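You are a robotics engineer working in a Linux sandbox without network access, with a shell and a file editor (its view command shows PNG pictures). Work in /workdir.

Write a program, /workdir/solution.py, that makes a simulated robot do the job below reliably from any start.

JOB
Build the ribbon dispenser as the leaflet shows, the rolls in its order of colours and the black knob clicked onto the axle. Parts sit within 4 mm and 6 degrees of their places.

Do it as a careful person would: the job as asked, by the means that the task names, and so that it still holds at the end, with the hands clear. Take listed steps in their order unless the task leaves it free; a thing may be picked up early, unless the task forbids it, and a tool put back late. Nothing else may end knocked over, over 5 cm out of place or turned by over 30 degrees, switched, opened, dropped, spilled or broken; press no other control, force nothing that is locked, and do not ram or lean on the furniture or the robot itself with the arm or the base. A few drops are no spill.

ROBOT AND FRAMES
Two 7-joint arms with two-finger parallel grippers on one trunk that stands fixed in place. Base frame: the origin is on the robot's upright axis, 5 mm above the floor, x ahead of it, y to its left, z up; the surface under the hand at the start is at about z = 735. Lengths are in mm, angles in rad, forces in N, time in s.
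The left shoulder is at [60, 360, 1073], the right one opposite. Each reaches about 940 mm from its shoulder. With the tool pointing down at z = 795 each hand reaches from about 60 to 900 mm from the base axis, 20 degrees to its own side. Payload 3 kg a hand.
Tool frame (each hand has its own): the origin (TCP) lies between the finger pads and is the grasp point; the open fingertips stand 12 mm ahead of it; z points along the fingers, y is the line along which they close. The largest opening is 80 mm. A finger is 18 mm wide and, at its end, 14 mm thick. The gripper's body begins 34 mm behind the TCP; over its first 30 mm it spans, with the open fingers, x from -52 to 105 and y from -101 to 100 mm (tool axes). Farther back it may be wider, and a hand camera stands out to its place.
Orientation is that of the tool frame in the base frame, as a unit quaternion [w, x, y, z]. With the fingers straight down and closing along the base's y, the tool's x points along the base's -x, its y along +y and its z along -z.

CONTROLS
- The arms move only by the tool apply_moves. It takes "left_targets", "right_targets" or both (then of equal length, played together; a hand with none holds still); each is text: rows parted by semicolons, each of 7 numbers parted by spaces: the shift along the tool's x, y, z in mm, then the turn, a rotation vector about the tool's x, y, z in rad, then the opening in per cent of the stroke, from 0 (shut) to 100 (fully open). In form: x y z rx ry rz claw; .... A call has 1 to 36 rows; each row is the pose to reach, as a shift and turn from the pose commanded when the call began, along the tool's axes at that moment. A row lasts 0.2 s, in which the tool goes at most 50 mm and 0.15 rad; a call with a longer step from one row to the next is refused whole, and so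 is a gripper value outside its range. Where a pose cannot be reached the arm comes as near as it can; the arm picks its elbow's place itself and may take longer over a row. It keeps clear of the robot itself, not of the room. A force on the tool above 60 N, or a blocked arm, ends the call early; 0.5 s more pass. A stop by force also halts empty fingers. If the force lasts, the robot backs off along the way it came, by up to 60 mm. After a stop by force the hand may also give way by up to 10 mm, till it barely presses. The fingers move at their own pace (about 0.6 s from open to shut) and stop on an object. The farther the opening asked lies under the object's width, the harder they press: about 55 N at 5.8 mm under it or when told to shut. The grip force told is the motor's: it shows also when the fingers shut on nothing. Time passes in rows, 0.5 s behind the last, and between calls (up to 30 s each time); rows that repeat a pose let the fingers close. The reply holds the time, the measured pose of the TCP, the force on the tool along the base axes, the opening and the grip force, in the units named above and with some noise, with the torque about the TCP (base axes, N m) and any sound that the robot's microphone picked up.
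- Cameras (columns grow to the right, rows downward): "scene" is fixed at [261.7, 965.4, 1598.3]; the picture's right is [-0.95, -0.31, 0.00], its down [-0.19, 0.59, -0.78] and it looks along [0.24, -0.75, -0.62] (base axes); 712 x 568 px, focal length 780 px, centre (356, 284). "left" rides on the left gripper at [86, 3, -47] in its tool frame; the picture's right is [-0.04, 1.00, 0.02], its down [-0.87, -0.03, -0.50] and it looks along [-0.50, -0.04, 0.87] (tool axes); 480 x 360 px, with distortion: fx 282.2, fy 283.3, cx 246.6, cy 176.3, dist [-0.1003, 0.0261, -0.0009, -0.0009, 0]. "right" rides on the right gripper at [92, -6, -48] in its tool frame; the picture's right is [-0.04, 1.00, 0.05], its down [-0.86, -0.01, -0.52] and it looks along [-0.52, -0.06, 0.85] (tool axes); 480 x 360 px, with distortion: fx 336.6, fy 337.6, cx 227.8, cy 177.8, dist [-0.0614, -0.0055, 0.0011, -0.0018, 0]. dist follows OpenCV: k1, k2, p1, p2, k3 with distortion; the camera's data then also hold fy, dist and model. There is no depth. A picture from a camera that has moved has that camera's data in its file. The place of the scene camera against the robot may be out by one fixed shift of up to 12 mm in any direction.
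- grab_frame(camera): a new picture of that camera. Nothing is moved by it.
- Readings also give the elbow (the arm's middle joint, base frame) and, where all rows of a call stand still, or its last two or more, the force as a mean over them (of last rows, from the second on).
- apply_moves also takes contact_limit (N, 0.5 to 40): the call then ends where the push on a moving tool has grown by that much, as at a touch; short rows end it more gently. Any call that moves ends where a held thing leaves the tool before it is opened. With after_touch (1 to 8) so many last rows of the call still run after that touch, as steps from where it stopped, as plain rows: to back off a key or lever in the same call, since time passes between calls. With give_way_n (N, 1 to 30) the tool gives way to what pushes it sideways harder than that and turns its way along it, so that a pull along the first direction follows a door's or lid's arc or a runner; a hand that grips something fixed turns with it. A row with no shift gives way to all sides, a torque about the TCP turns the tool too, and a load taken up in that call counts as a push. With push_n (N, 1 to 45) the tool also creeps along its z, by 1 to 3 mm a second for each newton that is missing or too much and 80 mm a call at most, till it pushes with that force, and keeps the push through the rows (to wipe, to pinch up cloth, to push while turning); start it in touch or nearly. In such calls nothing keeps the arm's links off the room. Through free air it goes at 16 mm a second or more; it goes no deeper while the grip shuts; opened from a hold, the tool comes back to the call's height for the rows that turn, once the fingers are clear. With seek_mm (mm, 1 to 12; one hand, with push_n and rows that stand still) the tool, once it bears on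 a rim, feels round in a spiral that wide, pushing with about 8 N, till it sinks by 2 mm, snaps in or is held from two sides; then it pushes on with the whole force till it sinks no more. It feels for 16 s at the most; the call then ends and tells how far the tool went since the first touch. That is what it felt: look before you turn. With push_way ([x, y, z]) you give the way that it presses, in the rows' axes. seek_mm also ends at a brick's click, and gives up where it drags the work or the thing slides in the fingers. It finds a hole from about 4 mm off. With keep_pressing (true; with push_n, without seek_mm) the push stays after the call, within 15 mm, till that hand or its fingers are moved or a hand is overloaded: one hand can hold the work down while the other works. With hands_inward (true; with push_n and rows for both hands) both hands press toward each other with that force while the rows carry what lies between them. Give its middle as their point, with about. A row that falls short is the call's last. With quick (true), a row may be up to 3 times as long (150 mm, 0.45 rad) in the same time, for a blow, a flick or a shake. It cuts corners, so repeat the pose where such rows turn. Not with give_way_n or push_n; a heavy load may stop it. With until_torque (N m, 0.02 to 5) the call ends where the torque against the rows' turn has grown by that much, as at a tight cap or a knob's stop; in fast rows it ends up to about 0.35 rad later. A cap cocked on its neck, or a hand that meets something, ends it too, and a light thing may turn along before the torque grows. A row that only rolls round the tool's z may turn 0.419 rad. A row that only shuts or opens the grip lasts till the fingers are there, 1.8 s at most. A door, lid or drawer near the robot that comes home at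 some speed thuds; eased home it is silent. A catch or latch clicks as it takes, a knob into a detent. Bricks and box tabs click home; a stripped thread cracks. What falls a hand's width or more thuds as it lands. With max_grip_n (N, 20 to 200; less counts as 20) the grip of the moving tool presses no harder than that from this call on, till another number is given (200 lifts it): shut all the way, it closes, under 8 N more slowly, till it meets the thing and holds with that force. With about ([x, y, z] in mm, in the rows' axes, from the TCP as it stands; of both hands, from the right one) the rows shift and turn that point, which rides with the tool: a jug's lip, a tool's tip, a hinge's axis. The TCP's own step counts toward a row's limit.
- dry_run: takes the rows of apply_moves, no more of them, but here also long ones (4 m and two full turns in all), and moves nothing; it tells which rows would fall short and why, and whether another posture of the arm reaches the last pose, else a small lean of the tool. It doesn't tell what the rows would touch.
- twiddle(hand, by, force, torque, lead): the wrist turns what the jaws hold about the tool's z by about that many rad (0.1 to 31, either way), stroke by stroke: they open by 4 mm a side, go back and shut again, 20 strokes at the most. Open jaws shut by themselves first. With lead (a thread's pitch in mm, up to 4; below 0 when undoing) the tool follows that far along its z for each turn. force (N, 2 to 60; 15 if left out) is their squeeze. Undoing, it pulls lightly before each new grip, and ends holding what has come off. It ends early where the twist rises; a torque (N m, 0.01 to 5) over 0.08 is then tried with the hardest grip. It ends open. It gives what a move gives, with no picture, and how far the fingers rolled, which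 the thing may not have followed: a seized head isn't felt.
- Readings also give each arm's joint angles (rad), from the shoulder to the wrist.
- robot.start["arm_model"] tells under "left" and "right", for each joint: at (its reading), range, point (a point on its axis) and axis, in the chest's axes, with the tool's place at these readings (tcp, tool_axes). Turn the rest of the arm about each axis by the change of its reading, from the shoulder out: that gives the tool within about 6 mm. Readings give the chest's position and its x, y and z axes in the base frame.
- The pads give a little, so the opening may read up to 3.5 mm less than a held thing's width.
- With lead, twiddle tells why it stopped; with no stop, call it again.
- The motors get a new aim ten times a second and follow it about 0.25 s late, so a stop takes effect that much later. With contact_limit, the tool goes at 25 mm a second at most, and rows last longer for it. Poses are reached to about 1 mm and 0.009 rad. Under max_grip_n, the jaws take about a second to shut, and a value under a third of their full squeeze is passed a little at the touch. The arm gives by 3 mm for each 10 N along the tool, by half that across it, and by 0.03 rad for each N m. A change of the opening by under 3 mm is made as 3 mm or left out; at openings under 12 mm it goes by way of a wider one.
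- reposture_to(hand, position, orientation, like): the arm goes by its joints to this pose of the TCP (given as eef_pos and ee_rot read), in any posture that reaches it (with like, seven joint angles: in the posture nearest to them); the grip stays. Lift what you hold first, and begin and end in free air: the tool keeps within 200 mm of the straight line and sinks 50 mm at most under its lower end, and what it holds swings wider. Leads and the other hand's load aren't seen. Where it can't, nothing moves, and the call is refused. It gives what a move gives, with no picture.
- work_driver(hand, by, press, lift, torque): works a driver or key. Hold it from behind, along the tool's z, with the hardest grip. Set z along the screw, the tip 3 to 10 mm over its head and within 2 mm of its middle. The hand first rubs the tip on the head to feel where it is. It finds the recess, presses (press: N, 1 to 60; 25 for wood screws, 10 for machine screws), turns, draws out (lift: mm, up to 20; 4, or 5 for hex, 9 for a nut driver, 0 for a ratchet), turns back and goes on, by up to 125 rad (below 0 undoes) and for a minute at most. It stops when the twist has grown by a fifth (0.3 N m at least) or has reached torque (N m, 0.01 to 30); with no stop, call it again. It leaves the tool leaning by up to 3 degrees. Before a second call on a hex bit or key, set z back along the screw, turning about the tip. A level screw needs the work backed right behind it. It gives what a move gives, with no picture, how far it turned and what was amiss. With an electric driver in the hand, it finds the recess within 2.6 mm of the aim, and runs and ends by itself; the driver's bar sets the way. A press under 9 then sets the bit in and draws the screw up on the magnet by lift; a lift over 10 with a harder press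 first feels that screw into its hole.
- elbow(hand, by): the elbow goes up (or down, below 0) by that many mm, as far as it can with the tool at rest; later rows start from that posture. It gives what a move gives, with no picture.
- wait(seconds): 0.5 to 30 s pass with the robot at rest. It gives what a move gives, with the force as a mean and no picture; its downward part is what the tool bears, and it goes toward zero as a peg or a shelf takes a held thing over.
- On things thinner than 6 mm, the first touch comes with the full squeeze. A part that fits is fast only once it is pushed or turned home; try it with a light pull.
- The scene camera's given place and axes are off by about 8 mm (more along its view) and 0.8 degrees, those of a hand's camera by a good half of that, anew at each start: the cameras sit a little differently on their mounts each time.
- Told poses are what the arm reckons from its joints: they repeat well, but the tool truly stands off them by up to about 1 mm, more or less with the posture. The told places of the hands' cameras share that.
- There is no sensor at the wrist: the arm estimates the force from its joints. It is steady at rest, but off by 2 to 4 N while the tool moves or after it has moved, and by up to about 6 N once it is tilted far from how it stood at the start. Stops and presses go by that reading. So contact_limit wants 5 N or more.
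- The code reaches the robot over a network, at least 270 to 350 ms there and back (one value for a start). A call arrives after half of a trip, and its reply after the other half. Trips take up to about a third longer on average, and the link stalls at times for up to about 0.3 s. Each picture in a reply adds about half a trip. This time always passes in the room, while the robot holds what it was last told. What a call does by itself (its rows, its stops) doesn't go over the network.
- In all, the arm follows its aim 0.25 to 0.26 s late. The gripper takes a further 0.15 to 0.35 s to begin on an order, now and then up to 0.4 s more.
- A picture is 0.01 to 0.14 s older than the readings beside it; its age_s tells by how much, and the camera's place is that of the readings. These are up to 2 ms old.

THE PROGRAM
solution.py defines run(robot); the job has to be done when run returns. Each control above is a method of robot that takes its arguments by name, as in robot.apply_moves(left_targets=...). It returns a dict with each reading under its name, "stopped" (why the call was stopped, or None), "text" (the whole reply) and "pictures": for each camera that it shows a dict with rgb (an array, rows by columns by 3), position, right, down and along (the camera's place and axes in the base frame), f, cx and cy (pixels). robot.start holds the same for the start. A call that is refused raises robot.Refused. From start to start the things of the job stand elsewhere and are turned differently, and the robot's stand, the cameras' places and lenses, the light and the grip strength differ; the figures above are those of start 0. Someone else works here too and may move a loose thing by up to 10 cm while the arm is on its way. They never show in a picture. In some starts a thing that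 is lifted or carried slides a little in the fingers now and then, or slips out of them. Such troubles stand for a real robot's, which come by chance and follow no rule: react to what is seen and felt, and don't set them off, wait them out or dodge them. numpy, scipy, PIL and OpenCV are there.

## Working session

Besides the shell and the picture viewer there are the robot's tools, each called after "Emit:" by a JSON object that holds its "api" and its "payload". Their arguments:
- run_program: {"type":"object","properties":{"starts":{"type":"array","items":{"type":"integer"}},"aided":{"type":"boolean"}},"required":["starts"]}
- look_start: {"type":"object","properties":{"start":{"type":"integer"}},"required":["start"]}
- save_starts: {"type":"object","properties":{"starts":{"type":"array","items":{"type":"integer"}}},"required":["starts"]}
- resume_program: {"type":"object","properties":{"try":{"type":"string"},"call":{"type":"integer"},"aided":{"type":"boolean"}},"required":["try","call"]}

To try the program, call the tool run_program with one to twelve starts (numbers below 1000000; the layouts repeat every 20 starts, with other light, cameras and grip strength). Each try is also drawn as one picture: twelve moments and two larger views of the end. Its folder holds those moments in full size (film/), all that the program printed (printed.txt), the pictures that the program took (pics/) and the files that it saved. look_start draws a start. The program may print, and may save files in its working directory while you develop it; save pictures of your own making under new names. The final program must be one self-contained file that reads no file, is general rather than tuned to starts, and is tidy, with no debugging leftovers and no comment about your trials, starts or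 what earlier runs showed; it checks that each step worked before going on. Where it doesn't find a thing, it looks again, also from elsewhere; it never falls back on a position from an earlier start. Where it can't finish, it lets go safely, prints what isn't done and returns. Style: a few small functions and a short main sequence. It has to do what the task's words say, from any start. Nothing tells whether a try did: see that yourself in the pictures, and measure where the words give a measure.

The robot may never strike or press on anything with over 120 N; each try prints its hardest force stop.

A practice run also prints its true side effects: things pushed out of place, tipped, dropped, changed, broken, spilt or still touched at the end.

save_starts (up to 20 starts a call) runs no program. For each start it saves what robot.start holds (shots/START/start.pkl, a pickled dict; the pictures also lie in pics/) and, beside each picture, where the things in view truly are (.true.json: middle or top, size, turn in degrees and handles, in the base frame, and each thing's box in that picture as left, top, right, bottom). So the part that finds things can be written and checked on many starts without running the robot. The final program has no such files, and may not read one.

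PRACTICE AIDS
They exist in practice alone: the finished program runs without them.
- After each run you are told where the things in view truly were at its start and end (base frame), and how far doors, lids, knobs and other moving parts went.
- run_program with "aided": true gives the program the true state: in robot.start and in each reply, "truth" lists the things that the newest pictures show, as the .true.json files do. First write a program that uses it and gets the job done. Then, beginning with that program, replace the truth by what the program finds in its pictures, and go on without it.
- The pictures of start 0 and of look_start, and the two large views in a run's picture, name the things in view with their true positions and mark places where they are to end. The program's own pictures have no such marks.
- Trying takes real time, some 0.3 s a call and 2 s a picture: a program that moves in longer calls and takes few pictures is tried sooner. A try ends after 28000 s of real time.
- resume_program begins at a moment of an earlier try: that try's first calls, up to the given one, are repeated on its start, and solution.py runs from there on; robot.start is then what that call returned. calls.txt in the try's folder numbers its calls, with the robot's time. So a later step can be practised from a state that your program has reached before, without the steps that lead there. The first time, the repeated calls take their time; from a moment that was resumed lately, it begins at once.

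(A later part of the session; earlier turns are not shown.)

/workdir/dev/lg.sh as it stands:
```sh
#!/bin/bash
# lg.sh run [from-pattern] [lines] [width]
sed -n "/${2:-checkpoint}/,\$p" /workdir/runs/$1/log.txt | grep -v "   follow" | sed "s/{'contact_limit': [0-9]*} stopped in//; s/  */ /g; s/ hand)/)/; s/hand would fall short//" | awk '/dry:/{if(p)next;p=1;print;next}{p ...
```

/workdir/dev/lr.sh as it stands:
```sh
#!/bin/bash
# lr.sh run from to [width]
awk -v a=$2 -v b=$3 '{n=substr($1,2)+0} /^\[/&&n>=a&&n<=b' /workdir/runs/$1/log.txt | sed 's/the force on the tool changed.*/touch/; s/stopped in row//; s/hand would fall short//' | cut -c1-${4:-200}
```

Emit:
{"api": "run_program", "payload": {"starts": [0,3,4,6,7,14], "aided": true}}

```text
start 0: the program ran to its end; ended at 1459 s after 691 calls; force stops 0; side effects: none; picture: runs/018_start0/film.png
truly, at the start (base frame, mm): ribbon dispenser base middle [602.0, 1.0, 749.0], turned -5.0 degrees; ribbon roll middle [639.0, 200.0, 763.0], turned 11.0 degrees; ribbon roll middle [540.0, 291.0, 765.0], turned -144.0 degrees; ribbon roll middle [537.0, 340.0, 765.0], turned -148.0 degrees; ribbon roll middle [543.0, 243.0, 765.0], turned -144.0 degrees; ribbon roll middle [645.0, 322.0, 765.0], turned -144.0 degrees; ribbon roll middle [648.0, 274.0, 765.0], turned -148.0 degrees; wooden cheek middle [665.0, -319.0, 779.0], turned 74.0 degrees; wooden cheek middle [645.0, -390.0, 779.0], turned 74.0 degrees; steel axle middle [557.0, -339.0, 752.0], turned 164.0 degrees; wooden rail middle [444.0, -380.0, 749.0], turned -106.0 degrees; black end knob middle [584.0, -369.0, 748.0], turned -49.0 degrees; parts board middle [592.0, 283.0, 747.0], turned -86.0 degrees; parts board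 middle [576.0, -342.0, 744.0], turned -106.0 degrees
truly, at the end (base frame, mm): ribbon dispenser base middle [588.0, -10.0, 749.0], turned -92.0 degrees; ribbon roll middle [598.0, 49.0, 768.0], turned -2.0 degrees; ribbon roll middle [597.0, 25.0, 769.0], turned 178.0 degrees; ribbon roll middle [596.0, 1.0, 769.0], turned -2.0 degrees; ribbon roll middle [596.0, -23.0, 769.0], turned -2.0 degrees; ribbon roll middle [595.0, -46.0, 769.0], turned -2.0 degrees; ribbon roll middle [594.0, -71.0, 769.0], turned -2.0 degrees; wooden cheek middle [598.0, 69.0, 782.0], turned -92.0 degrees; wooden cheek middle [594.0, -89.0, 782.0], turned 88.0 degrees; steel axle middle [597.0, -11.0, 768.0], turned 178.0 degrees; wooden rail middle [597.0, -10.0, 816.0], turned -92.0 degrees; black end knob middle [600.0, 83.0, 768.0], turned -2.0 degrees; parts board middle [574.0, -341.0, 744.0], turned -107.0 degrees; parts board middle [593.0, 283.0, 747.0], turned -86.0 degrees
The ribbon dispenser is built.

start 3: the program ran to its end; ended at 1428 s after 703 calls; force stops 0; side effects: none; picture: runs/018_start3/film.png
truly, at the start (base frame, mm): ribbon dispenser base middle [608.0, 47.0, 746.0], turned -18.0 degrees; ribbon roll middle [714.0, 209.0, 764.0], turned 168.0 degrees; ribbon roll middle [605.0, 301.0, 765.0], turned 131.0 degrees; ribbon roll middle [611.0, 355.0, 764.0], turned 174.0 degrees; ribbon roll middle [725.0, 315.0, 764.0], turned 174.0 degrees; ribbon roll middle [720.0, 262.0, 764.0], turned 174.0 degrees; ribbon roll middle [600.0, 249.0, 764.0], turned 173.0 degrees; wooden cheek middle [764.0, -224.0, 779.0], turned 86.0 degrees; wooden cheek middle [758.0, -306.0, 779.0], turned 86.0 degrees; steel axle middle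 [655.0, -283.0, 745.0], turned 9.0 degrees; wooden rail middle [547.0, -285.0, 750.0], turned 107.0 degrees; black end knob middle [767.0, -377.0, 745.0], turned 12.0 degrees; parts board middle [660.0, 282.0, 744.0], turned -96.0 degrees; parts board middle [673.0, -269.0, 741.0], turned -94.0 degrees; yellow t-shirt middle [869.0, 587.0, 762.0], its own corners (two of the hem, then the upper outer ends) [[948.0, 595.0, 732.0], [876.0, 584.0, 732.0], [816.0, 684.0, 732.0], [927.0, 513.0, 732.0]], the middle of its top edge [784.0, 607.0, 736.0], 20% lying open; folded blue t-shirt middle [608.0, 698.0, 762.0], turned -87.0 degrees
truly, at the end (base frame, mm): ribbon dispenser base middle [522.0, 34.0, 746.0], turned -105.0 degrees; ribbon roll middle [547.0, 96.0, 769.0], turned 165.0 degrees; ribbon roll middle [540.0, 70.0, 768.0], turned 165.0 degrees; ribbon roll middle [533.0, 46.0, 768.0], turned -15.0 degrees; ribbon roll middle [527.0, 20.0, 768.0], turned 165.0 degrees; ribbon roll middle [520.0, -7.0, 768.0], turned 165.0 degrees; ribbon roll middle [513.0, -32.0, 769.0], turned -15.0 degrees; wooden cheek middle [508.0, -53.0, 783.0], turned 75.0 degrees; wooden cheek middle [552.0, 117.0, 783.0], turned -105.0 degrees; steel axle middle [530.0, 30.0, 767.0], turned 165.0 degrees; wooden rail middle [530.0, 33.0, 821.0], turned 75.0 degrees; parts board middle [659.0, 282.0, 744.0], turned -96.0 degrees; parts board middle [673.0, -269.0, 741.0], turned -94.0 degrees
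The ribbon dispenser is built.

start 4: the program ran to its end; ended at 982 s after 460 calls; force stops 0; side effects: none; picture: runs/018_start4/film.png
truly, at the start (base frame, mm): ribbon dispenser base middle [724.0, -75.0, 763.0], turned -33.0 degrees; ribbon roll middle [802.0, 123.0, 780.0], turned 90.0 degrees; ribbon roll middle [691.0, 239.0, 780.0], turned 163.0 degrees; ribbon roll middle [798.0, 219.0, 780.0], turned -178.0 degrees; ribbon roll middle [693.0, 191.0, 780.0], turned 167.0 degrees; ribbon roll middle [800.0, 171.0, 780.0], turned 141.0 degrees; ribbon roll middle [695.0, 143.0, 780.0], turned 117.0 degrees; wooden cheek middle [870.0, -396.0, 793.0], turned 83.0 degrees; wooden cheek middle [861.0, -470.0, 793.0], turned 83.0 degrees; steel axle middle [783.0, -425.0, 762.0], turned 81.0 degrees; wooden rail middle [646.0, -315.0, 755.0], turned -92.0 degrees; black end knob middle [796.0, -509.0, 763.0], turned -79.0 degrees; parts board middle [744.0, 181.0, 761.0], turned -88.0 degrees; parts board middle [786.0, -432.0, 758.0], turned -97.0 degrees
truly, at the end (base frame, mm): ribbon dispenser base middle [648.0, -72.0, 763.0], turned -93.0 degrees; ribbon roll middle [802.0, 123.0, 780.0], turned 2.0 degrees; ribbon roll middle [691.0, 239.0, 780.0], turned 2.0 degrees; ribbon roll middle [740.0, -23.0, 758.0], turned -26.0 degrees; ribbon roll middle [655.0, -84.0, 783.0], turned -3.0 degrees; ribbon roll middle [654.0, -109.0, 783.0], turned 177.0 degrees; ribbon roll middle [652.0, -132.0, 783.0], turned -3.0 degrees; wooden cheek middle [651.0, -151.0, 797.0], turned 87.0 degrees; wooden cheek middle [660.0, 7.0, 797.0], turned 87.0 degrees; steel axle middle [783.0, -425.0, 762.0], turned 81.0 degrees; wooden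 rail middle [646.0, -315.0, 755.0], turned -92.0 degrees; black end knob middle [796.0, -509.0, 763.0], turned -79.0 degrees
Not finished, as no way was found to take the blue roll. Not in place: blue roll, orange roll, purple roll, axle, knob, rail.

start 6: the program ran to its end; ended at 1160 s after 535 calls; force stops 1, the hardest at 60 N; side effects: none; picture: runs/018_start6/film.png
truly, at the start (base frame, mm): ribbon dispenser base middle [537.0, -13.0, 751.0], turned 9.0 degrees; ribbon roll middle [673.0, 305.0, 768.0], turned 160.0 degrees; ribbon roll middle [565.0, 277.0, 768.0], turned -143.0 degrees; ribbon roll middle [564.0, 326.0, 768.0], turned 157.0 degrees; ribbon roll middle [675.0, 256.0, 768.0], turned 142.0 degrees; ribbon roll middle [672.0, 354.0, 768.0], turned -179.0 degrees; ribbon roll middle [562.0, 375.0, 768.0], turned 159.0 degrees; wooden cheek middle [673.0, -210.0, 781.0], turned 90.0 degrees; wooden cheek middle [673.0, -285.0, 781.0], turned 89.0 degrees; steel axle middle [544.0, -263.0, 749.0], turned 169.0 degrees; wooden rail middle [474.0, -358.0, 752.0], turned 72.0 degrees; black end knob middle [674.0, -425.0, 744.0], turned -69.0 degrees; parts board middle [616.0, 315.0, 749.0], turned -88.0 degrees; parts board middle [593.0, -256.0, 746.0], turned -91.0 degrees; leaflet middle [902.0, 65.0, 869.0], turned -104.0 degrees
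truly, at the end (base frame, mm): ribbon dispenser base middle [595.0, 4.0, 751.0], turned -90.0 degrees; ribbon roll middle [602.0, 64.0, 771.0], turned -180.0 degrees; ribbon roll middle [602.0, 40.0, 771.0], turned -180.0 degrees; ribbon roll middle [602.0, 16.0, 771.0], turned 0.0 degrees; ribbon roll middle [602.0, -9.0, 771.0], turned -180.0 degrees; ribbon roll middle [602.0, -33.0, 771.0], turned 0.0 degrees; ribbon roll middle [603.0, -59.0, 771.0], turned -180.0 degrees; wooden cheek middle [601.0, 85.0, 785.0], turned -90.0 degrees; wooden cheek middle [603.0, -77.0, 785.0], turned 91.0 degrees; steel axle middle [603.0, 2.0, 770.0], turned -179.0 degrees; wooden rail middle [602.0, 5.0, 820.0], turned 91.0 degrees; black end knob middle [602.0, 98.0, 770.0], turned 1.0 degrees; parts board middle [615.0, 315.0, 749.0], turned -88.0 degrees; parts board middle [592.0, -256.0, 746.0], turned -90.0 degrees
The ribbon dispenser is built.

start 7: the program ran to its end; ended at 2972 s after 1492 calls; force stops 0; side effects: none; picture: runs/018_start7/film.png
truly, at the start (base frame, mm): ribbon dispenser base middle [701.0, -54.0, 756.0], turned -137.0 degrees; ribbon roll middle [701.0, 293.0, 772.0], turned -150.0 degrees; ribbon roll middle [767.0, 181.0, 772.0], turned 156.0 degrees; ribbon roll middle [680.0, 249.0, 772.0], turned -166.0 degrees; ribbon roll middle [722.0, 337.0, 773.0], turned 73.0 degrees; ribbon roll middle [788.0, 225.0, 772.0], turned 160.0 degrees; ribbon roll middle [809.0, 269.0, 772.0], turned -164.0 degrees; wooden cheek middle [809.0, -302.0, 786.0], turned 86.0 degrees; wooden cheek middle [804.0, -376.0, 786.0], turned 86.0 degrees; steel axle middle [683.0, -359.0, 754.0], turned 167.0 degrees; wooden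 rail middle [601.0, -334.0, 757.0], turned -61.0 degrees; black end knob middle [771.0, -429.0, 755.0], turned 15.0 degrees; parts board middle [743.0, 260.0, 754.0], turned -115.0 degrees; parts board middle [726.0, -343.0, 751.0], turned -94.0 degrees
truly, at the end (base frame, mm): ribbon dispenser base middle [606.0, 1.0, 756.0], turned -80.0 degrees; ribbon roll middle [603.0, 62.0, 776.0], turned 10.0 degrees; ribbon roll middle [607.0, 38.0, 776.0], turned -170.0 degrees; ribbon roll middle [611.0, 14.0, 776.0], turned 10.0 degrees; ribbon roll middle [615.0, -11.0, 776.0], turned 10.0 degrees; ribbon roll middle [619.0, -33.0, 776.0], turned 10.0 degrees; ribbon roll middle [624.0, -58.0, 776.0], turned -170.0 degrees; wooden cheek middle [600.0, 81.0, 790.0], turned 100.0 degrees; wooden cheek middle [627.0, -76.0, 790.0], turned 100.0 degrees; steel axle middle [613.0, 1.0, 775.0], turned -170.0 degrees; wooden rail middle [601.0, -334.0, 757.0], turned -61.0 degrees; black end knob middle [621.0, -200.0, 752.0], turned 29.0 degrees
Not finished, as the knob could not be turned into the right grasp. Not in place: knob, rail.

start 14: the program ran to its end; ended at 1202 s after 560 calls; force stops 0; side effects: none; picture: runs/018_start14/film.png
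truly, at the start (base frame, mm): ribbon dispenser base middle [778.0, -52.0, 757.0], turned -117.0 degrees; ribbon roll middle [697.0, 193.0, 775.0], turned -6.0 degrees; ribbon roll middle [814.0, 206.0, 775.0], turned 16.0 degrees; ribbon roll middle [820.0, 258.0, 775.0], turned -9.0 degrees; ribbon roll middle [703.0, 245.0, 775.0], turned 27.0 degrees; ribbon roll middle [808.0, 155.0, 775.0], turned -5.0 degrees; ribbon roll middle [709.0, 297.0, 775.0], turned -9.0 degrees; wooden cheek middle [862.0, -380.0, 789.0], turned 91.0 degrees; wooden cheek middle [862.0, -460.0, 789.0], turned 91.0 degrees; steel axle middle [757.0, -434.0, 761.0], turned -180.0 degrees; wooden rail middle [670.0, -447.0, 762.0], turned 88.0 degrees; black end knob middle [877.0, -546.0, 756.0], turned -16.0 degrees; parts board middle [756.0, 226.0, 755.0], turned -97.0 degrees
truly, at the end (base frame, mm): ribbon dispenser base middle [634.0, -36.0, 757.0], turned -95.0 degrees; ribbon roll middle [648.0, 28.0, 779.0], turned -5.0 degrees; ribbon roll middle [645.0, 1.0, 779.0], turned -5.0 degrees; ribbon roll middle [643.0, -24.0, 779.0], turned -5.0 degrees; ribbon roll middle [641.0, -50.0, 779.0], turned -5.0 degrees; ribbon roll middle [639.0, -76.0, 779.0], turned -5.0 degrees; ribbon roll middle [637.0, -103.0, 779.0], turned -5.0 degrees; wooden cheek middle [635.0, -121.0, 793.0], turned 85.0 degrees; wooden cheek middle [649.0, 49.0, 793.0], turned 85.0 degrees; steel axle middle [642.0, -38.0, 778.0], turned 175.0 degrees; wooden rail middle [670.0, -447.0, 762.0], turned 88.0 degrees; black end knob middle [620.0, -250.0, 753.0], turned 31.0 degrees
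Not finished, as the left arm found no way. Not in place: knob, rail.
```

```bash
cd /workdir; for s in 0 3 4 6 7 14; do echo "== $s"; grep -E "TROUBLE|CRASH|leant|cpu|felt|thud" runs/018_start$s/log.txt | cut -c1-220; done
```

```text
== 0
[75 142s] felt 0.53
[367 826s] TROUBLE the purple roll has slid in the fingers
[390 883s] TROUBLE the purple roll has slid in the fingers
[593 1284s] TROUBLE no way was found to take the rail
[609 1312s] TROUBLE no way was found to take the rail
[691 1459s] cpu 228.71
== 3
[75 132s] felt 1.47
[219 481s] TROUBLE the right cheek did not go in
[458 957s] TROUBLE the axle has slid in the fingers
[482 1008s] TROUBLE no way was found to take the axle
[703 1428s] cpu 239.40
== 4
[76 137s] felt 0.69
[215 481s] TROUBLE the right cheek did not go in
[361 782s] TROUBLE no way was found to take the blue roll
[398 872s] TROUBLE no way was found to take the blue roll
[438 937s] TROUBLE no way was found to take the blue roll
[456 976s] TROUBLE no way was found to take the blue roll
[460 982s] cpu 190.79
== 6
[75 136s] felt 1.03
[112 258s] TROUBLE the fingers did not close on the base
[535 1160s] cpu 200.19
== 7
[78 142s] felt 1.78
[309 690s] TROUBLE the left arm found no way
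[700 1482s] TROUBLE the knob could not be turned into the right grasp
[955 1964s] TROUBLE the knob could not be turned into the right grasp
[1231 2479s] TROUBLE the knob could not be turned into the right grasp
[1487 2962s] TROUBLE the knob could not be turned into the right grasp
[1492 2972s] cpu 399.14
== 14
[77 142s] felt 0.72
[461 1029s] TROUBLE the left arm found no way
[483 1072s] TROUBLE the left arm found no way
[534 1156s] TROUBLE the left arm found no way
[556 1197s] TROUBLE the left arm found no way
[560 1202s] cpu 195.80
```

```bash
cd /workdir && dev/lg.sh 018_start0 "plan axle" 70 200
```

```text
[465 1022s] plan axle w20 r(534,-427,757 y74 l-12 d403 r48)>r(591,-120,774 y88 l-12 d489 r28)
[468 1026s] pick axle s0.88 e[ 0.3 -0.1 -0.4] (1.28 0.16)
[475 1039s] grip axle s0.70 e[ 0. -0. -1.] [-0. 0. 0. 0. 0. 0.] 1 19.00
[483 1056s] sight base s0.91 e[-0.2 0.4 -0.2] [ 0.9 0.1 0. 0. 0. -0. ]
[483 1056s] grip axle s1.01 e[ 0.6 -0.1 -0.1] [ 0. 0.2 0.1 0. 0. -0.1] 3 19.00
[487 1067s] at [190.4 -0.6 0.4 0. -0.1 -0.1]
[490 1070s] in [165.3 0.4 -0.4 0. -0.1 -0.1] base s0.90 e[-0.7 0.4 -0.2] [ 0.1 -0.4 -0. 0. -0. 0. ]
[492 1083s] at [32.2 -0.3 0.6 0. -0.1 -0.1]
[495 1086s] in [15.6 0.1 0.6 0. -0.1 -0.1] base s0.90 e[-0.5 0.7 -0.2] [-0.3 0.2 -0. 0. -0. 0. ]
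[501 1101s] backed [0.74 0.51 0.33]
[511 1120s] check axle s0.56 e[0.2 0.1 0.5] 0.92 [ 0.2 -0.1 -0. 0. 0.1 -0.3] [1.02, 0.92, 0.71, 0.6, 0.59, 0.48]
[514 1129s] checkpoint
[520 1138s] find knob s0.90 e[-0.1 0.5 1.3] True 25 0.34 [ 583.9 -368.5 749.3] [-0. -0.01 -1. ]
[523 1143s] hole -1.00 -0.98 0.99
[523 1143s] plan knob w20 r(580,-370,756 y21 l-25 d393 r-10)>r(467,5,753 y-240 l48 d538 r10) via
[526 1151s] pick knob s0.89 e[-0.2 0.8 1.3] (0.28 0.00)
[534 1167s] grip knob s0.89 e[-0.3 0.9 0.9] 19.00
[546 1195s] find knob s0.80 e[-0.1 0.7 -0.2] True 25 0.54 [466.9 1.7 744.8] [ 0.49 -0.87 -0. ]
[549 1201s] hole -1.00 -0.65 0.91
[549 1201s] plan knob w20 l(465,5,749 y-61 l-25 d412 r14)>l(599,86,773 y-92 l-25 d501 r-40)
[552 1204s] pick knob s0.89 e[-0.6 0.5 -0.2] (0.57 0.04)
[559 1217s] grip knob s0.89 e[-0.2 0.1 0.6] 19.50
[564 1227s] sight base s0.90 e[-0.4 1. -0.2] [-0.9 -0.4 -0. -0. -0. 0.2]
[564 1227s] grip knob s0.89 e[-0.3 -0.2 -0.2] 19.50
[568 1240s] backed [0.74 0.51 0.33]
[569 1241s] at [-20.5 -0.2 0.4 0.1 0.1 -0.1]
[572 1244s] in [-1.4 0. 0.1 -0.1 0.1 0.5] base s0.79 e[ 0. -1.1 -0.2] [-1.8 0.4 0. -0. -0. -0.4]
[573 1248s] squeeze 1.50 [-0.5, 12.1, -0.4] [-1.0, -9.1, 0.2] [-0.6 0.5 0.3 -0.1 0.1 0.5] 0
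[574 1249s] squeeze 3.00 [-0.2, 15.0, 0.8] [-1.2, -11.3, 0.6] [-0.4 0.6 0.1 0.1 0.2 0.7] 0
[575 1250s] squeeze 4.50 [0.5, 16.3, -0.4] [-1.1, -15.1, 1.1] [-0.3 1.7 0.3 -0.1 0.2 0.8] 0
[576 1252s] squeeze 6.00 [0.4, 19.4, -0.4] [-1.4, -16.6, 0.5] [-0.2 1.9 0.1 0. 0.3 0.8] 0
[577 1253s] squeeze 7.50 [0.8, 22.3, -0.4] [-1.8, -19.9, 1.3] [-0.2 1.9 0.2 0. 0.5 0.9] 0
[578 1254s] squeeze 9.00 [0.2, 24.1, -0.2] [-2.0, -21.7, 1.2] [ 0.1 2.2 0.3 -0. 0.5 1. ] 0
[579 1255s] move: {} heard: snap l[ 0.4 24.8 0. 0.1 0.18 0.02][600. 85. 774.] r[ -1.3 -24.4 0.6 -0.25 0.17 -0.17][ 594. -123. 773.]
[579 1255s] squeeze 10.50 [0.4, 24.8, 0.0] [-1.3, -24.4, 0.6] [1.6 1.5 0.5 0. 0.5 0.7] 1
[580 1257s] squeeze 0 [1.0, 5.0, 0.5] [-0.6, -6.1, -0.8] [ 0.9 0.4 0.2 0.1 -0. 0.5] 1
[591 1276s] check knob s0.31 e[-0.9 0.7 0.5] 0.92 [-0.4 0.4 0. 0. -0. 0. ] [0.8, 0.8, 0.79, 0.37, 0.23, 0.24]
[593 1284s] checkpoint
[593 1284s] TROUBLE no way was found to take the rail
[603 1298s] find base s0.88 e[ 0.6 0.1 -0.2] True 25 0.29 [596. -10.1 735. ] [-0.03 -1. -0. ]
[609 1312s] find rail s0.99 e[0.2 0.3 1.1] True 25 0.71 [ 444.2 -379.7 750.1] [-0.28 -0.96 -0. ]
[609 1312s] TROUBLE no way was found to take the rail
[619 1328s] find base s0.90 e[ 0.8 0.2 -0.2] True 25 0.29 [596.1 -10. 735.1] [-0.03 -1. -0. ]
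[649 1375s] find rail s0.75 e[-1.5 0.1 1.7] True 25 0.65 [ 442.5 -379.9 750.7] [0.28 0.96 0.02]
[651 1382s] checkpoint
[651 1382s] plan rail w20 r(428,-429,752 y74 l-1 d288 r40)>r(595,-61,818 y88 l-0 d527 r14)
[654 1387s] pick rail s0.69 e[-1.6 1.1 1.7] (0.94 0.07)
[661 1401s] grip rail s0.36 e[ 0.9 -22. -63.1] [ 21.4 1.1 -62.4 0.7 -42. -0.7] 1 19.20
[665 1409s] grip2 rail s0.37 e[-0.1 0.4 -0.5] [-0. -0.6 0.3 -0.2 3.7 0.2]
[670 1416s] sight base s0.87 e[ 0.6 0.2 -0.2] [-0. -0.1 -0. -0. 0. 0. ]
[670 1416s] grip rail s0.97 e[-0.6 -0.6 -0.3] [-0. 0. -0.1 -0. -0.1 0.1] 2 19.20
[671 1419s] at [-0.1 -0.6 18.3 0.3 -0. 0. ]
[674 1422s] in [ 0. 0.6 1.4 0.3 -0. 0.1] base s0.86 e[ 0.5 0.2 -0.2] [ 0. -0.1 -0. 0. 0. 0. ]
[685 1446s] check rail s0.29 e[-0.4 0.2 -0. ] 0.87 [-0.2 0.5 0.6 0.4 0.1 0. ] [1.04, 0.95, 0.94, 0.91, 0.46, 0.39, 0.2]
[691 1459s] cpu 228.71
```

View /workdir/runs/018_start0/film.png

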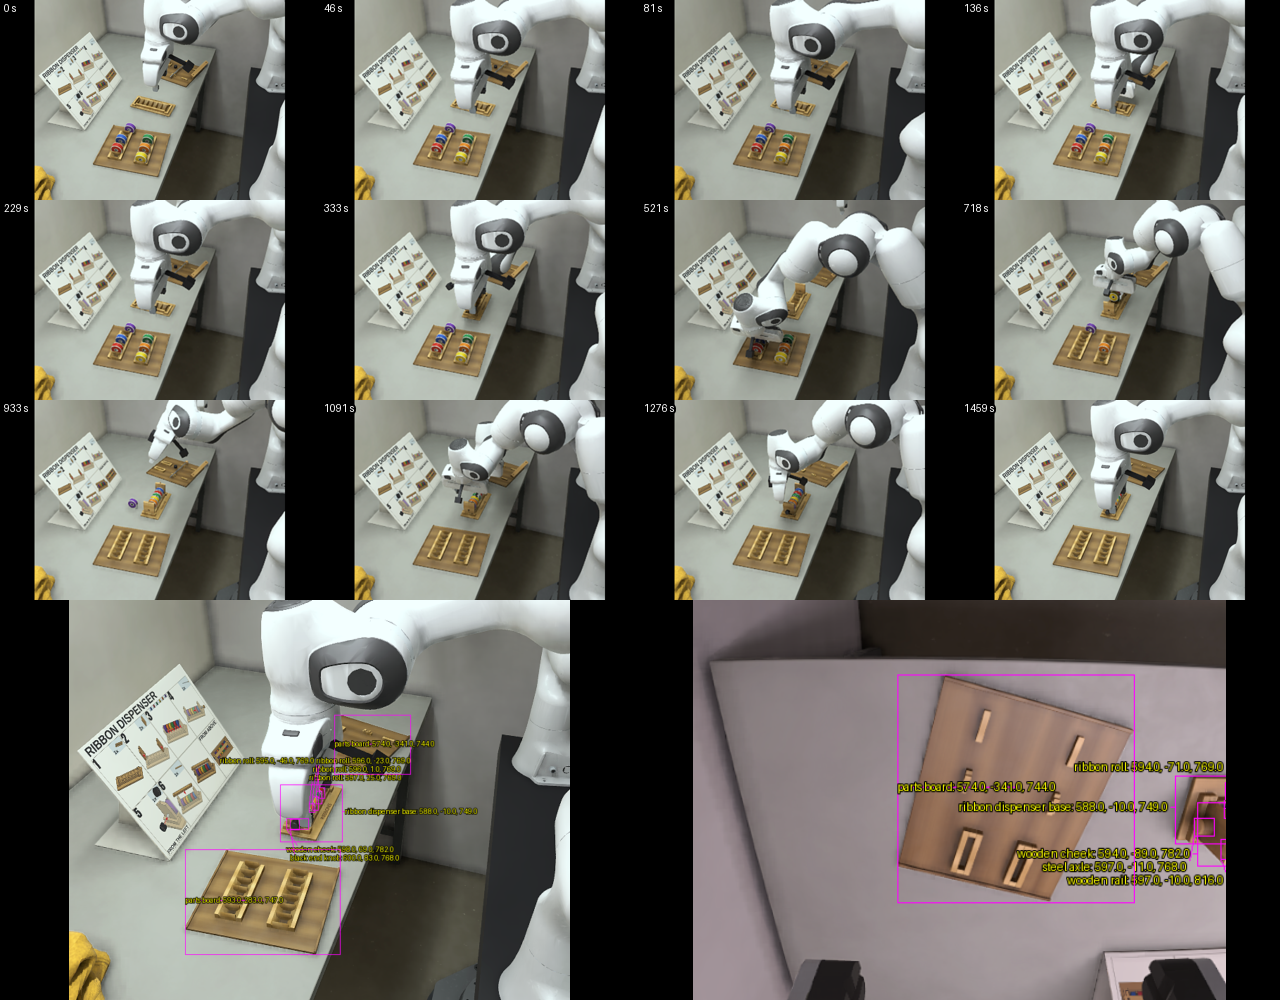

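```bash
cd /workdir && echo; dev/lr.sh 018_start6 100 125 330; echo; dev/lr.sh 018_start4 170 240 200 | grep -v "follow"; echo;  dev/lr.sh 018_start4 325 400 220
```

```text
[104 223s] find rail s0.90 e[ 0.4 -0.2  0.7] True 230 0.73 [ 474.4 -358.2  752.7] [-0.3  -0.95 -0.09]
[104 223s] find knob s0.97 e[ 0.2 -0.5  1. ] True 230 0.69 [ 674.2 -425.5  745. ] [-0.05  0.01 -1.  ]
[104 223s] find axle s0.90 e[-0.5 -0.2 -0.2] True 230 0.61 [ 543.5 -263.2  748.8] [ 0.03 -1.    0.04]
[104 223s] find left cheek s0.91 e[ 0.  -0.5  0.3] True 230 0.55 [ 673.  -210.5  776.2] [-0.  1. -0.]
[104 223s] find right cheek s0.88 e[-0.7 -1.   0.4] True 230 0.51 [ 672.3 -286.   776.2] [-0.01 -1.    0.  ]
[106 246s] checkpoint
[106 246s] plan base w56 l(536,-6,759 y9 l-0 d524 r92)>l(600,0,759 y-90 l-0 d571 r-11)
[109 251s]    follow base s0.93 e[-0.1 -0.5  0. ] 0.83 [-0.1  0.3 -0.   0.   0.  -0. ]
[109 251s] pick base s0.93 e[-0.1 -0.5  0. ] (0.25 0.02)
[112 258s]    move: {} stops so far: 1, the hardest at 60 N |  1 (left hand): the force on the tool passed its limit at 60 N (the readings are from after the stop); =measured l[-1.5   0.    1.6  -0.05 -0.04  0.06][537.  -5. 758.]
[112 258s] TROUBLE the fingers did not close on the base
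[124 278s] find base s0.95 e[-0.1 -0.6  0.1] True 25 0.68 [535.8  -6.1 737.1] [0.99 0.15 0.  ]

[172 384s] grip right cheek s0.93 e[-1.   0.4 -0.4] [-0.  -0.  -0.  -0.  -0.  -0.2] 1 9.20
[177 394s] sight base s0.94 e[0.1 0.4 0.5] [-0.1 -0.2  0.   0.   0.  -0.1]
[177 394s] grip right cheek s0.97 e[ 0.1 -0.3 -0.9] [-0.  -0.1  0.  -0.1 -0.  -0. ] 2 9.20
[178 400s]    at [ 0.2  0.2 24.  -5.7 -0.   0.1]
[179 403s]    move: {'contact_limit': 11}  10 (right hand): touch;  r[-1.   -2.7   0.6   0.35 -0.02  0.06][ 648. -158.  826.]
[181 403s] in [-0.4  0.9 14.4 -5.7 -0.  -0.1] base s0.95 e[ 0.2 -0.2  0.5] [-1.5 -0.   0.   0.   0.   0.2]
[183 408s]    at [ 0.1  2.7 23.7 -5.7 -0.  -0.1]
[184 414s]    move: {'contact_limit': 11}  23 (right hand): touch;  r[-0.1  -2.    2.2   0.24  0.14 -0.01][ 649. -157.  824.]
[186 414s] in [-0.2 -0.  12.1 -0.1 -0.1 -1.2] base s0.79 e[-0.2 -0.5  0.5] [-1.1  2.5  0.  -0.   0.   1.2]
[188 422s]    at [ 0.8 -0.7 29.2 -5.4  0.1  0.1]
[192 428s] in [-0.  -0.7 11.6  0.3 -0.  -0.1] base s0.96 e[-0.  -0.3  0.5] [-2.2  0.   0.   0.   0.   0.2]
[194 436s]    at [ 3.1  2.2 28.7 -5.1 -0.2  0. ]
[198 442s] in [-0.2  1.3 11.   1.2  0.2 -0. ] base s0.95 e[ 0.2 -0.7  0.5] [-0.6  0.1  0.   0.   0.   0.1]
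[200 450s]    at [-0.9  0.2 29.  -5.3 -0.  -0. ]
[201 454s]    move: {'contact_limit': 11}  18 (right hand): touch;  r[ 0.1  -1.7   1.5   0.2  -0.01  0.12][ 654. -150.  831.]
[203 454s] in [-4.4  3.5 19.4 -1.9  0.2  0.1] base s0.93 e[ 0.2 -0.8  0.5] [0.1 0.1 0.  0.  0.  0. ]
[205 460s]    at [ 2.2 -2.1 26.1 -2.   0.2  0.1]
[207 467s]    move: {'contact_limit': 11}  2 (right hand): touch;  r[-1.2  -2.9   3.6   0.29 -0.09  0.05][ 647. -154.  821.]
[209 467s] in [ 0.2 -0.7  9.4  4.4  0.1 -0.2] base s0.94 e[ 0.2 -0.5  0.5] [-0.4 -0.   0.   0.   0.   0.1]
[211 474s]    at [-1.2 -1.6 28.7 -1.9  0.3  0.2]
[212 477s]    move: {'contact_limit': 11}  10 (right hand): touch;  r[-0.1  -3.1   3.2   0.26  0.09  0.08][ 652. -150.  831.]
[214 477s] in [-3.8  1.5 19.4 -1.9  0.3  0.3] base s0.94 e[ 0.2 -0.5  0.5] [-0.  -0.1  0.   0.   0.  -0. ]
[215 481s] TROUBLE the right cheek did not go in
[227 498s] find base s0.91 e[ 0.6 -0.3 -0.1] True 25 0.55 [654.9 -74.8 749.2] [-0.06 -1.    0.  ]
[230 508s] checkpoint
[230 508s] plan right cheek w9 r(450,-380,1100 y0 l5 d401 r-42)>r(650,-154,811 y-3 l-15 d497 r-74)
[233 512s] grip right cheek s0.96 e[-0.4 -0.4  0.1] [ 0. -0.  0.  0. -0. -0.] 1 9.20
[238 522s] sight base s0.95 e[ 0.2 -0.4 -0.1] [ 0.1 -0.4  0.   0.  -0.  -0.1]
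[238 522s] grip right cheek s0.98 e[-0.4 -0.5 -0. ] [ 0.  -0.1  0.  -0.1  0.   0. ] 2 9.20
[239 528s]    at [ 1.4  0.8 23.3 -6.2 -0.   0.2]

[333 724s]    follow base s0.90 e[ 0.5 -0.3 -0.1] 0.80 [-0.1  0.5  0.  -0.   0.  -0.1]
[333 724s] check green roll s0.39 e[ 0.6 -0.7 -0.3] 0.90 [-0.   0.3  0.2  0.  -0.2 -0.3] [0.89, 0.83, 0.8, 0.8, 0.4, 0.28, 0.31]
[336 733s] checkpoint
[336 733s] plan blue roll w46 l(799,219,783 y-88 l-10 d663 r-39)>l(657,-61,786 y-93 l-10 d630 r-20)
[339 737s]    follow board s0.95 0.87 [ 0.2  0.2 -0.  -0.  -0.  -0. ]
[339 737s]    follow blue roll s0.91 e[ 0.4  0.2 -0.4] 0.86 [ 0.3  1.  -0.  -0.   0.  -1.9]
[339 737s] pick blue roll s0.91 e[ 0.4  0.2 -0.4] (0.48 0.58)
[346 752s]    follow blue roll s0.79 e[-0.3 -0.1  1.7] 0.81 [ 17.8   0.2 -12.2   1.1  31.    1.9]
[346 752s] grip blue roll s0.79 e[ -1.  -18.  -10.5] [ 17.8   0.2 -12.2   0.   31.    1.9] 1 45.20
[346 752s]    follow blue roll s0.79 e[-0.3 -0.1  1.7] 0.81 [ 17.8   0.2 -12.2   1.1  31.    1.9]
[346 752s] grip2 blue roll s0.79 e[ -1.  -18.  -10.5] [ 17.8   0.2 -12.2   0.   31.    1.9]
[346 752s] plan blue roll w45 l(657,-61,881 y-93 l-10 d624 r-20)>l(751,12,781 y-32 l-33 d611 r35) via
[349 760s]    follow blue roll s0.77 e[ 18.1 -10.8  -3.9] 0.86 [ 6.2  0.3  0.6  1.4  0.4 -1.2]
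[349 760s] grip blue roll s0.77 e[12.7 -7.9 -2.7] [ 6.2  0.3  0.6  0.   0.4 -1.2] 1 45.20
[349 760s]    follow blue roll s0.77 e[ 18.1 -10.8  -3.9] 0.86 [ 6.2  0.3  0.6  1.4  0.4 -1.2]
[349 760s] grip2 blue roll s0.77 e[12.7 -7.9 -2.7] [ 6.2  0.3  0.6  0.   0.4 -1.2]
[349 760s] plan blue roll w45 l(751,12,880 y-32 l-33 d591 r35)>l(756,8,780 y-31 l-32 d617 r38) via
[352 765s]    follow blue roll s0.91 e[12.1 -8.1 -3. ] 0.84 [-5.6  0.5  0.5  0.5  0.4 -3. ]
[352 765s] grip blue roll s0.91 e[12.1 -8.1 -3. ] [-0.  -0.   0.1  0.   0.   0. ] 1 45.20
[361 782s] find blue roll s1.06 e[ 0.4 -0.  -0.1] True 25 0.30 [745.4  13.  757.9] [-0.04  0.02 -1.  ]
[361 782s] TROUBLE no way was found to take the blue roll
[373 806s] find base s0.90 e[ 0.6 -0.3  0.3] True 25 0.34 [656.  -72.6 749.6] [-0.05 -1.   -0.  ]
[381 822s] find blue roll s0.99 e[ 0.4 -0.1  0.2] True 25 0.38 [745.4  12.9 758.2] [-0.04  0.02 -1.  ]
[381 822s] nudge blue roll s0.99 e[ 0.4 -0.1  0.2] [753.19  57.21 771.08] [745.37  12.89 771.08]
[395 863s] find blue roll s0.94 e[ 0.3 -0.1 -0. ] True 25 0.33 [740.3 -23.1 758. ] [-0.03 -0.03 -1.  ]
[398 872s] checkpoint
[398 872s] TROUBLE no way was found to take the blue roll
```

```bash
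cd /workdir && dev/lr.sh 018_start7 295 312 260; echo; dev/lg.sh 018_start7 "check axle" 36 200; echo; dev/lg.sh 018_start14 "check axle" 30 260
```

```text
[297 663s]    follow base s0.83 e[-0.7  0.   0.1] 0.73 [ 0.2 -0.  -0.   0.   0.   0.2]
[297 663s] check yellow roll s0.47 e[-0.3 -0.1  0.1] 0.83 [ 0.3  0.1  0.2  0.  -0.4 -0. ] [1.09, 1.08, 1.06, 1.04, 0.46, 0.45, 0.38]
[299 671s] checkpoint
[299 671s] plan orange roll w47 l(765,182,778 y-115 l-0 d645 r-56)>l(606,35,780 y-80 l0 d554 r-4)
[302 676s]    follow board s0.97 0.87 [ 0.  -0.1 -0.   0.  -0.  -0.1]
[302 676s]    follow orange roll s1.04 e[-0.3  0.2  1.8] 0.94 [ 1.  -0.6 -0.   0.   0.   0.6]
[302 676s] pick orange roll s1.04 e[-0.3  0.2  1.8] (1.01 0.32)
[309 690s]    follow orange roll s0.41 e[-0.5  0.5  1.9] 0.56 [ 14.6   0.4 -18.6   1.1  49.4   2.9]
[309 690s] grip orange roll s0.41 e[  2.4 -13.9 -16.7] [ 14.6   0.4 -18.6   0.   49.4   2.9] 1 45.90
[309 690s]    follow orange roll s0.41 e[-0.5  0.5  1.9] 0.56 [ 14.6   0.4 -18.6   1.1  49.4   2.9]
[309 690s] grip2 orange roll s0.41 e[  2.4 -13.9 -16.7] [ 14.6   0.4 -18.6   0.   49.4   2.9]
[309 690s] plan orange roll w46 l(606,35,873 y-80 l-0 d547 r-5)>l(618,-152,779 y-151 l40 d661 r-37) via
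[309 690s] TROUBLE the left arm found no way

[459 1018s] check axle s0.52 e[-0.2 0.5 0.9] 0.88 [-0.2 -0.2 0.1 0. -0.3 -0.4] [0.92, 0.83, 0.51, 0.48, 0.47, 0.44]
[461 1025s] checkpoint
[467 1034s] find knob s0.91 e[0.2 0.1 0.8] True 25 0.47 [ 771.2 -428.9 755.8] [-0. -0.01 -1. ]
[470 1042s] hole -1.00 -1.00 0.96
[470 1042s] plan knob w20 r(771,-429,763 y64 l-25 d615 r43)>r(667,-244,763 y-240 l48 d526 r29) via
[473 1050s] pick knob s0.90 e[-0.1 -0.5 0.8] (0.65 0.00)
[480 1065s] grip knob s0.90 e[ 0.4 -0.1 0.6] 19.80
[490 1088s] find knob s0.81 e[ 0.3 -0.1 -0.5] True 25 0.50 [ 669.3 -248.1 756.5] [ 0.51 -0.86 0. ]
[493 1094s] hole 1.00 0.75 0.05
[493 1094s] plan knob w20 r(667,-245,761 y-239 l0 d541 r65)>r(618,-197,757 y-240 l-0 d505 r59) via
[496 1099s] pick knob s0.87 e[-0.1 0. -0.5] (0.44 0.12)
[503 1110s] grip knob s0.87 e[-0.1 1. -1.7] 19.60
[513 1132s] find knob s0.83 e[-0.3 -0.1 -1. ] True 25 0.54 [ 620.7 -200.1 751. ] [ 0.53 -0.85 0.01]
[516 1137s] hole 1.00 0.56 0.02
[516 1137s] plan knob w20 r(619,-197,756 y-238 l0 d506 r61)>r(618,-197,757 y-240 l-0 d505 r59) via
[519 1142s] pick knob s0.89 e[-0.7 -0.1 -1. ] (0.37 0.10)
[526 1153s] grip knob s0.89 e[-0.1 0.6 -0.5] 19.60
[536 1175s] find knob s0.81 e[ 0.4 0.5 -1.3] True 25 0.54 [ 625.4 -196.5 750.7] [ 0.5 -0.87 0. ]
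[539 1180s] hole 1.00 0.55 0.01
[539 1180s] plan knob w20 r(624,-193,755 y-240 l0 d512 r59)>r(618,-197,757 y-240 l-0 d505 r59) via
[542 1185s] pick knob s0.89 e[-0.3 0.3 -1.3] (0.74 0.27)
[549 1197s] grip knob s0.89 e[-0.3 0. -1. ] 19.60
[559 1219s] find knob s0.81 e[-0.6 -0.1 -1.2] True 25 0.54 [ 619.4 -199.1 750.8] [ 0.52 -0.85 0.01]
[562 1224s] hole 1.00 0.56 0.02
[562 1224s] plan knob w20 r(617,-196,755 y-239 l0 d505 r60)>r(618,-197,757 y-240 l-0 d505 r59) via
[565 1229s] pick knob s0.84 e[-0.8 -0.2 -1.2] (0.22 0.22)
[572 1241s] grip knob s0.84 e[ 0.2 0.2 -1.5] 19.60
[582 1262s] find knob s0.81 e[-0.4 0.2 -1.2] True 25 0.53 [ 620.6 -199.8 750.8] [ 0.52 -0.85 0.01]
[585 1268s] hole 1.00 0.56 0.01
[585 1268s] plan knob w20 r(619,-197,755 y-238 l0 d506 r60)>r(618,-197,757 y-240 l-0 d505 r59) via
[588 1272s] pick knob s0.87 e[-1.1 0.2 -1.2] (0.63 0.01)
[595 1284s] grip knob s0.87 e[ 0. 0.7 -1.3] 19.60
[605 1305s] find knob s0.80 e[-0.6 -0. -0.9] True 25 0.54 [ 620.4 -200. 751.1] [ 0.51 -0.86 0. ]
[608 1310s] hole 1.00 0.55 0.01
[608 1310s] plan knob w20 r(619,-197,756 y-240 l0 d506 r59)>r(618,-197,757 y-240 l-0 d505 r59) via
[611 1315s] pick knob s0.87 e[-0.8 -0.1 -0.9] (0.29 0.18)

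[402 903s] check axle s0.55 e[-0.2 -0.2 0.3] 0.87 [ 0.2 -0. -0.1 0. 0.2 -0. ] [0.93, 0.91, 0.91, 0.68, 0.54, 0.39, 0.47]
[404 910s] checkpoint
[410 917s] find knob s0.91 e[ 0.7 -0.3 0. ] True 25 0.55 [ 876.7 -546.3 756. ] [ 0.05 0.01 -1. ]
[413 925s] hole -1.00 -1.00 0.97
[413 925s] plan knob w22 r(877,-546,763 y-7 l-25 d689 r-36)>r(624,-206,757 y-60 l48 d579 r-99) via
[417 935s] pick knob s0.79 e[ 0.8 -0.2 0. ] (0.15 0.00)
[424 950s] grip knob s0.79 e[ 0.4 -1.3 0.6] 20.70
[433 969s] find knob s0.79 e[ 0.2 -0.7 -0.8] True 25 0.54 [ 628.2 -198.7 752.2] [-0.51 0.86 -0.03]
[436 975s] hole -1.00 -0.68 0.84
[436 975s] plan knob w22 r(630,-202,755 y-239 l0 d516 r60)>r(618,-247,756 y-60 l-0 d494 r-116) via
[439 981s] pick knob s0.87 e[-0.3 -0.7 -0.8] (0.50 0.14)
[447 998s] grip knob s0.87 e[ 0.6 0.2 -0.8] 20.70
[456 1015s] find knob s0.75 e[ 0.3 0.8 -1.4] True 25 0.51 [ 620.3 -249.2 751.6] [ 0.52 -0.85 -0.01]
[459 1021s] hole 1.00 0.66 0.01
[459 1021s] plan knob w22 l(618,-246,757 y-58 l-25 d678 r28)>l(651,68,783 y-95 l-25 d556 r-43)
[461 1029s] TROUBLE the left arm found no way
[471 1044s] find base s0.81 e[ 0. -0.4 0.2] True 25 0.25 [642. -37.1 742.4] [-0.08 -1. -0. ]
[477 1056s] find knob s0.74 e[ 0.2 0.4 -1.6] True 25 0.49 [ 620.2 -249.6 751.4] [ 0.53 -0.85 0.01]
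[480 1062s] hole 1.00 0.66 0.00
[483 1072s] checkpoint
[483 1072s] plan knob w22 l(618,-246,756 y-238 l25 d679 r-152)>l(651,68,783 y85 l25 d556 r137)
[483 1072s] TROUBLE the left arm found no way
[493 1086s] find base s0.78 e[ 0.1 -0.4 0.1] True 25 0.24 [642. -37. 742.3] [-0.08 -1. -0. ]
[522 1129s] find rail s0.99 e[-0.4 0. 0.3] True 25 0.69 [ 669.6 -447. 762.3] [-0.04 -1. -0. ]
[528 1140s] find knob s0.73 e[ 0.1 0.6 -1.3] True 25 0.52 [ 620.1 -249.4 751.7] [ 0.54 -0.84 0.02]
[531 1146s] hole 1.00 0.67 0.01
[534 1156s] checkpoint
[534 1156s] plan knob w22 l(618,-246,757 y-57 l-25 d678 r29)>l(651,68,783 y-95 l-25 d556 r-43)
[534 1156s] TROUBLE the left arm found no way
[544 1169s] find base s0.79 e[ 0.2 -0.3 -0. ] True 25 0.24 [642.1 -37. 742.2] [-0.08 -1. -0. ]
```

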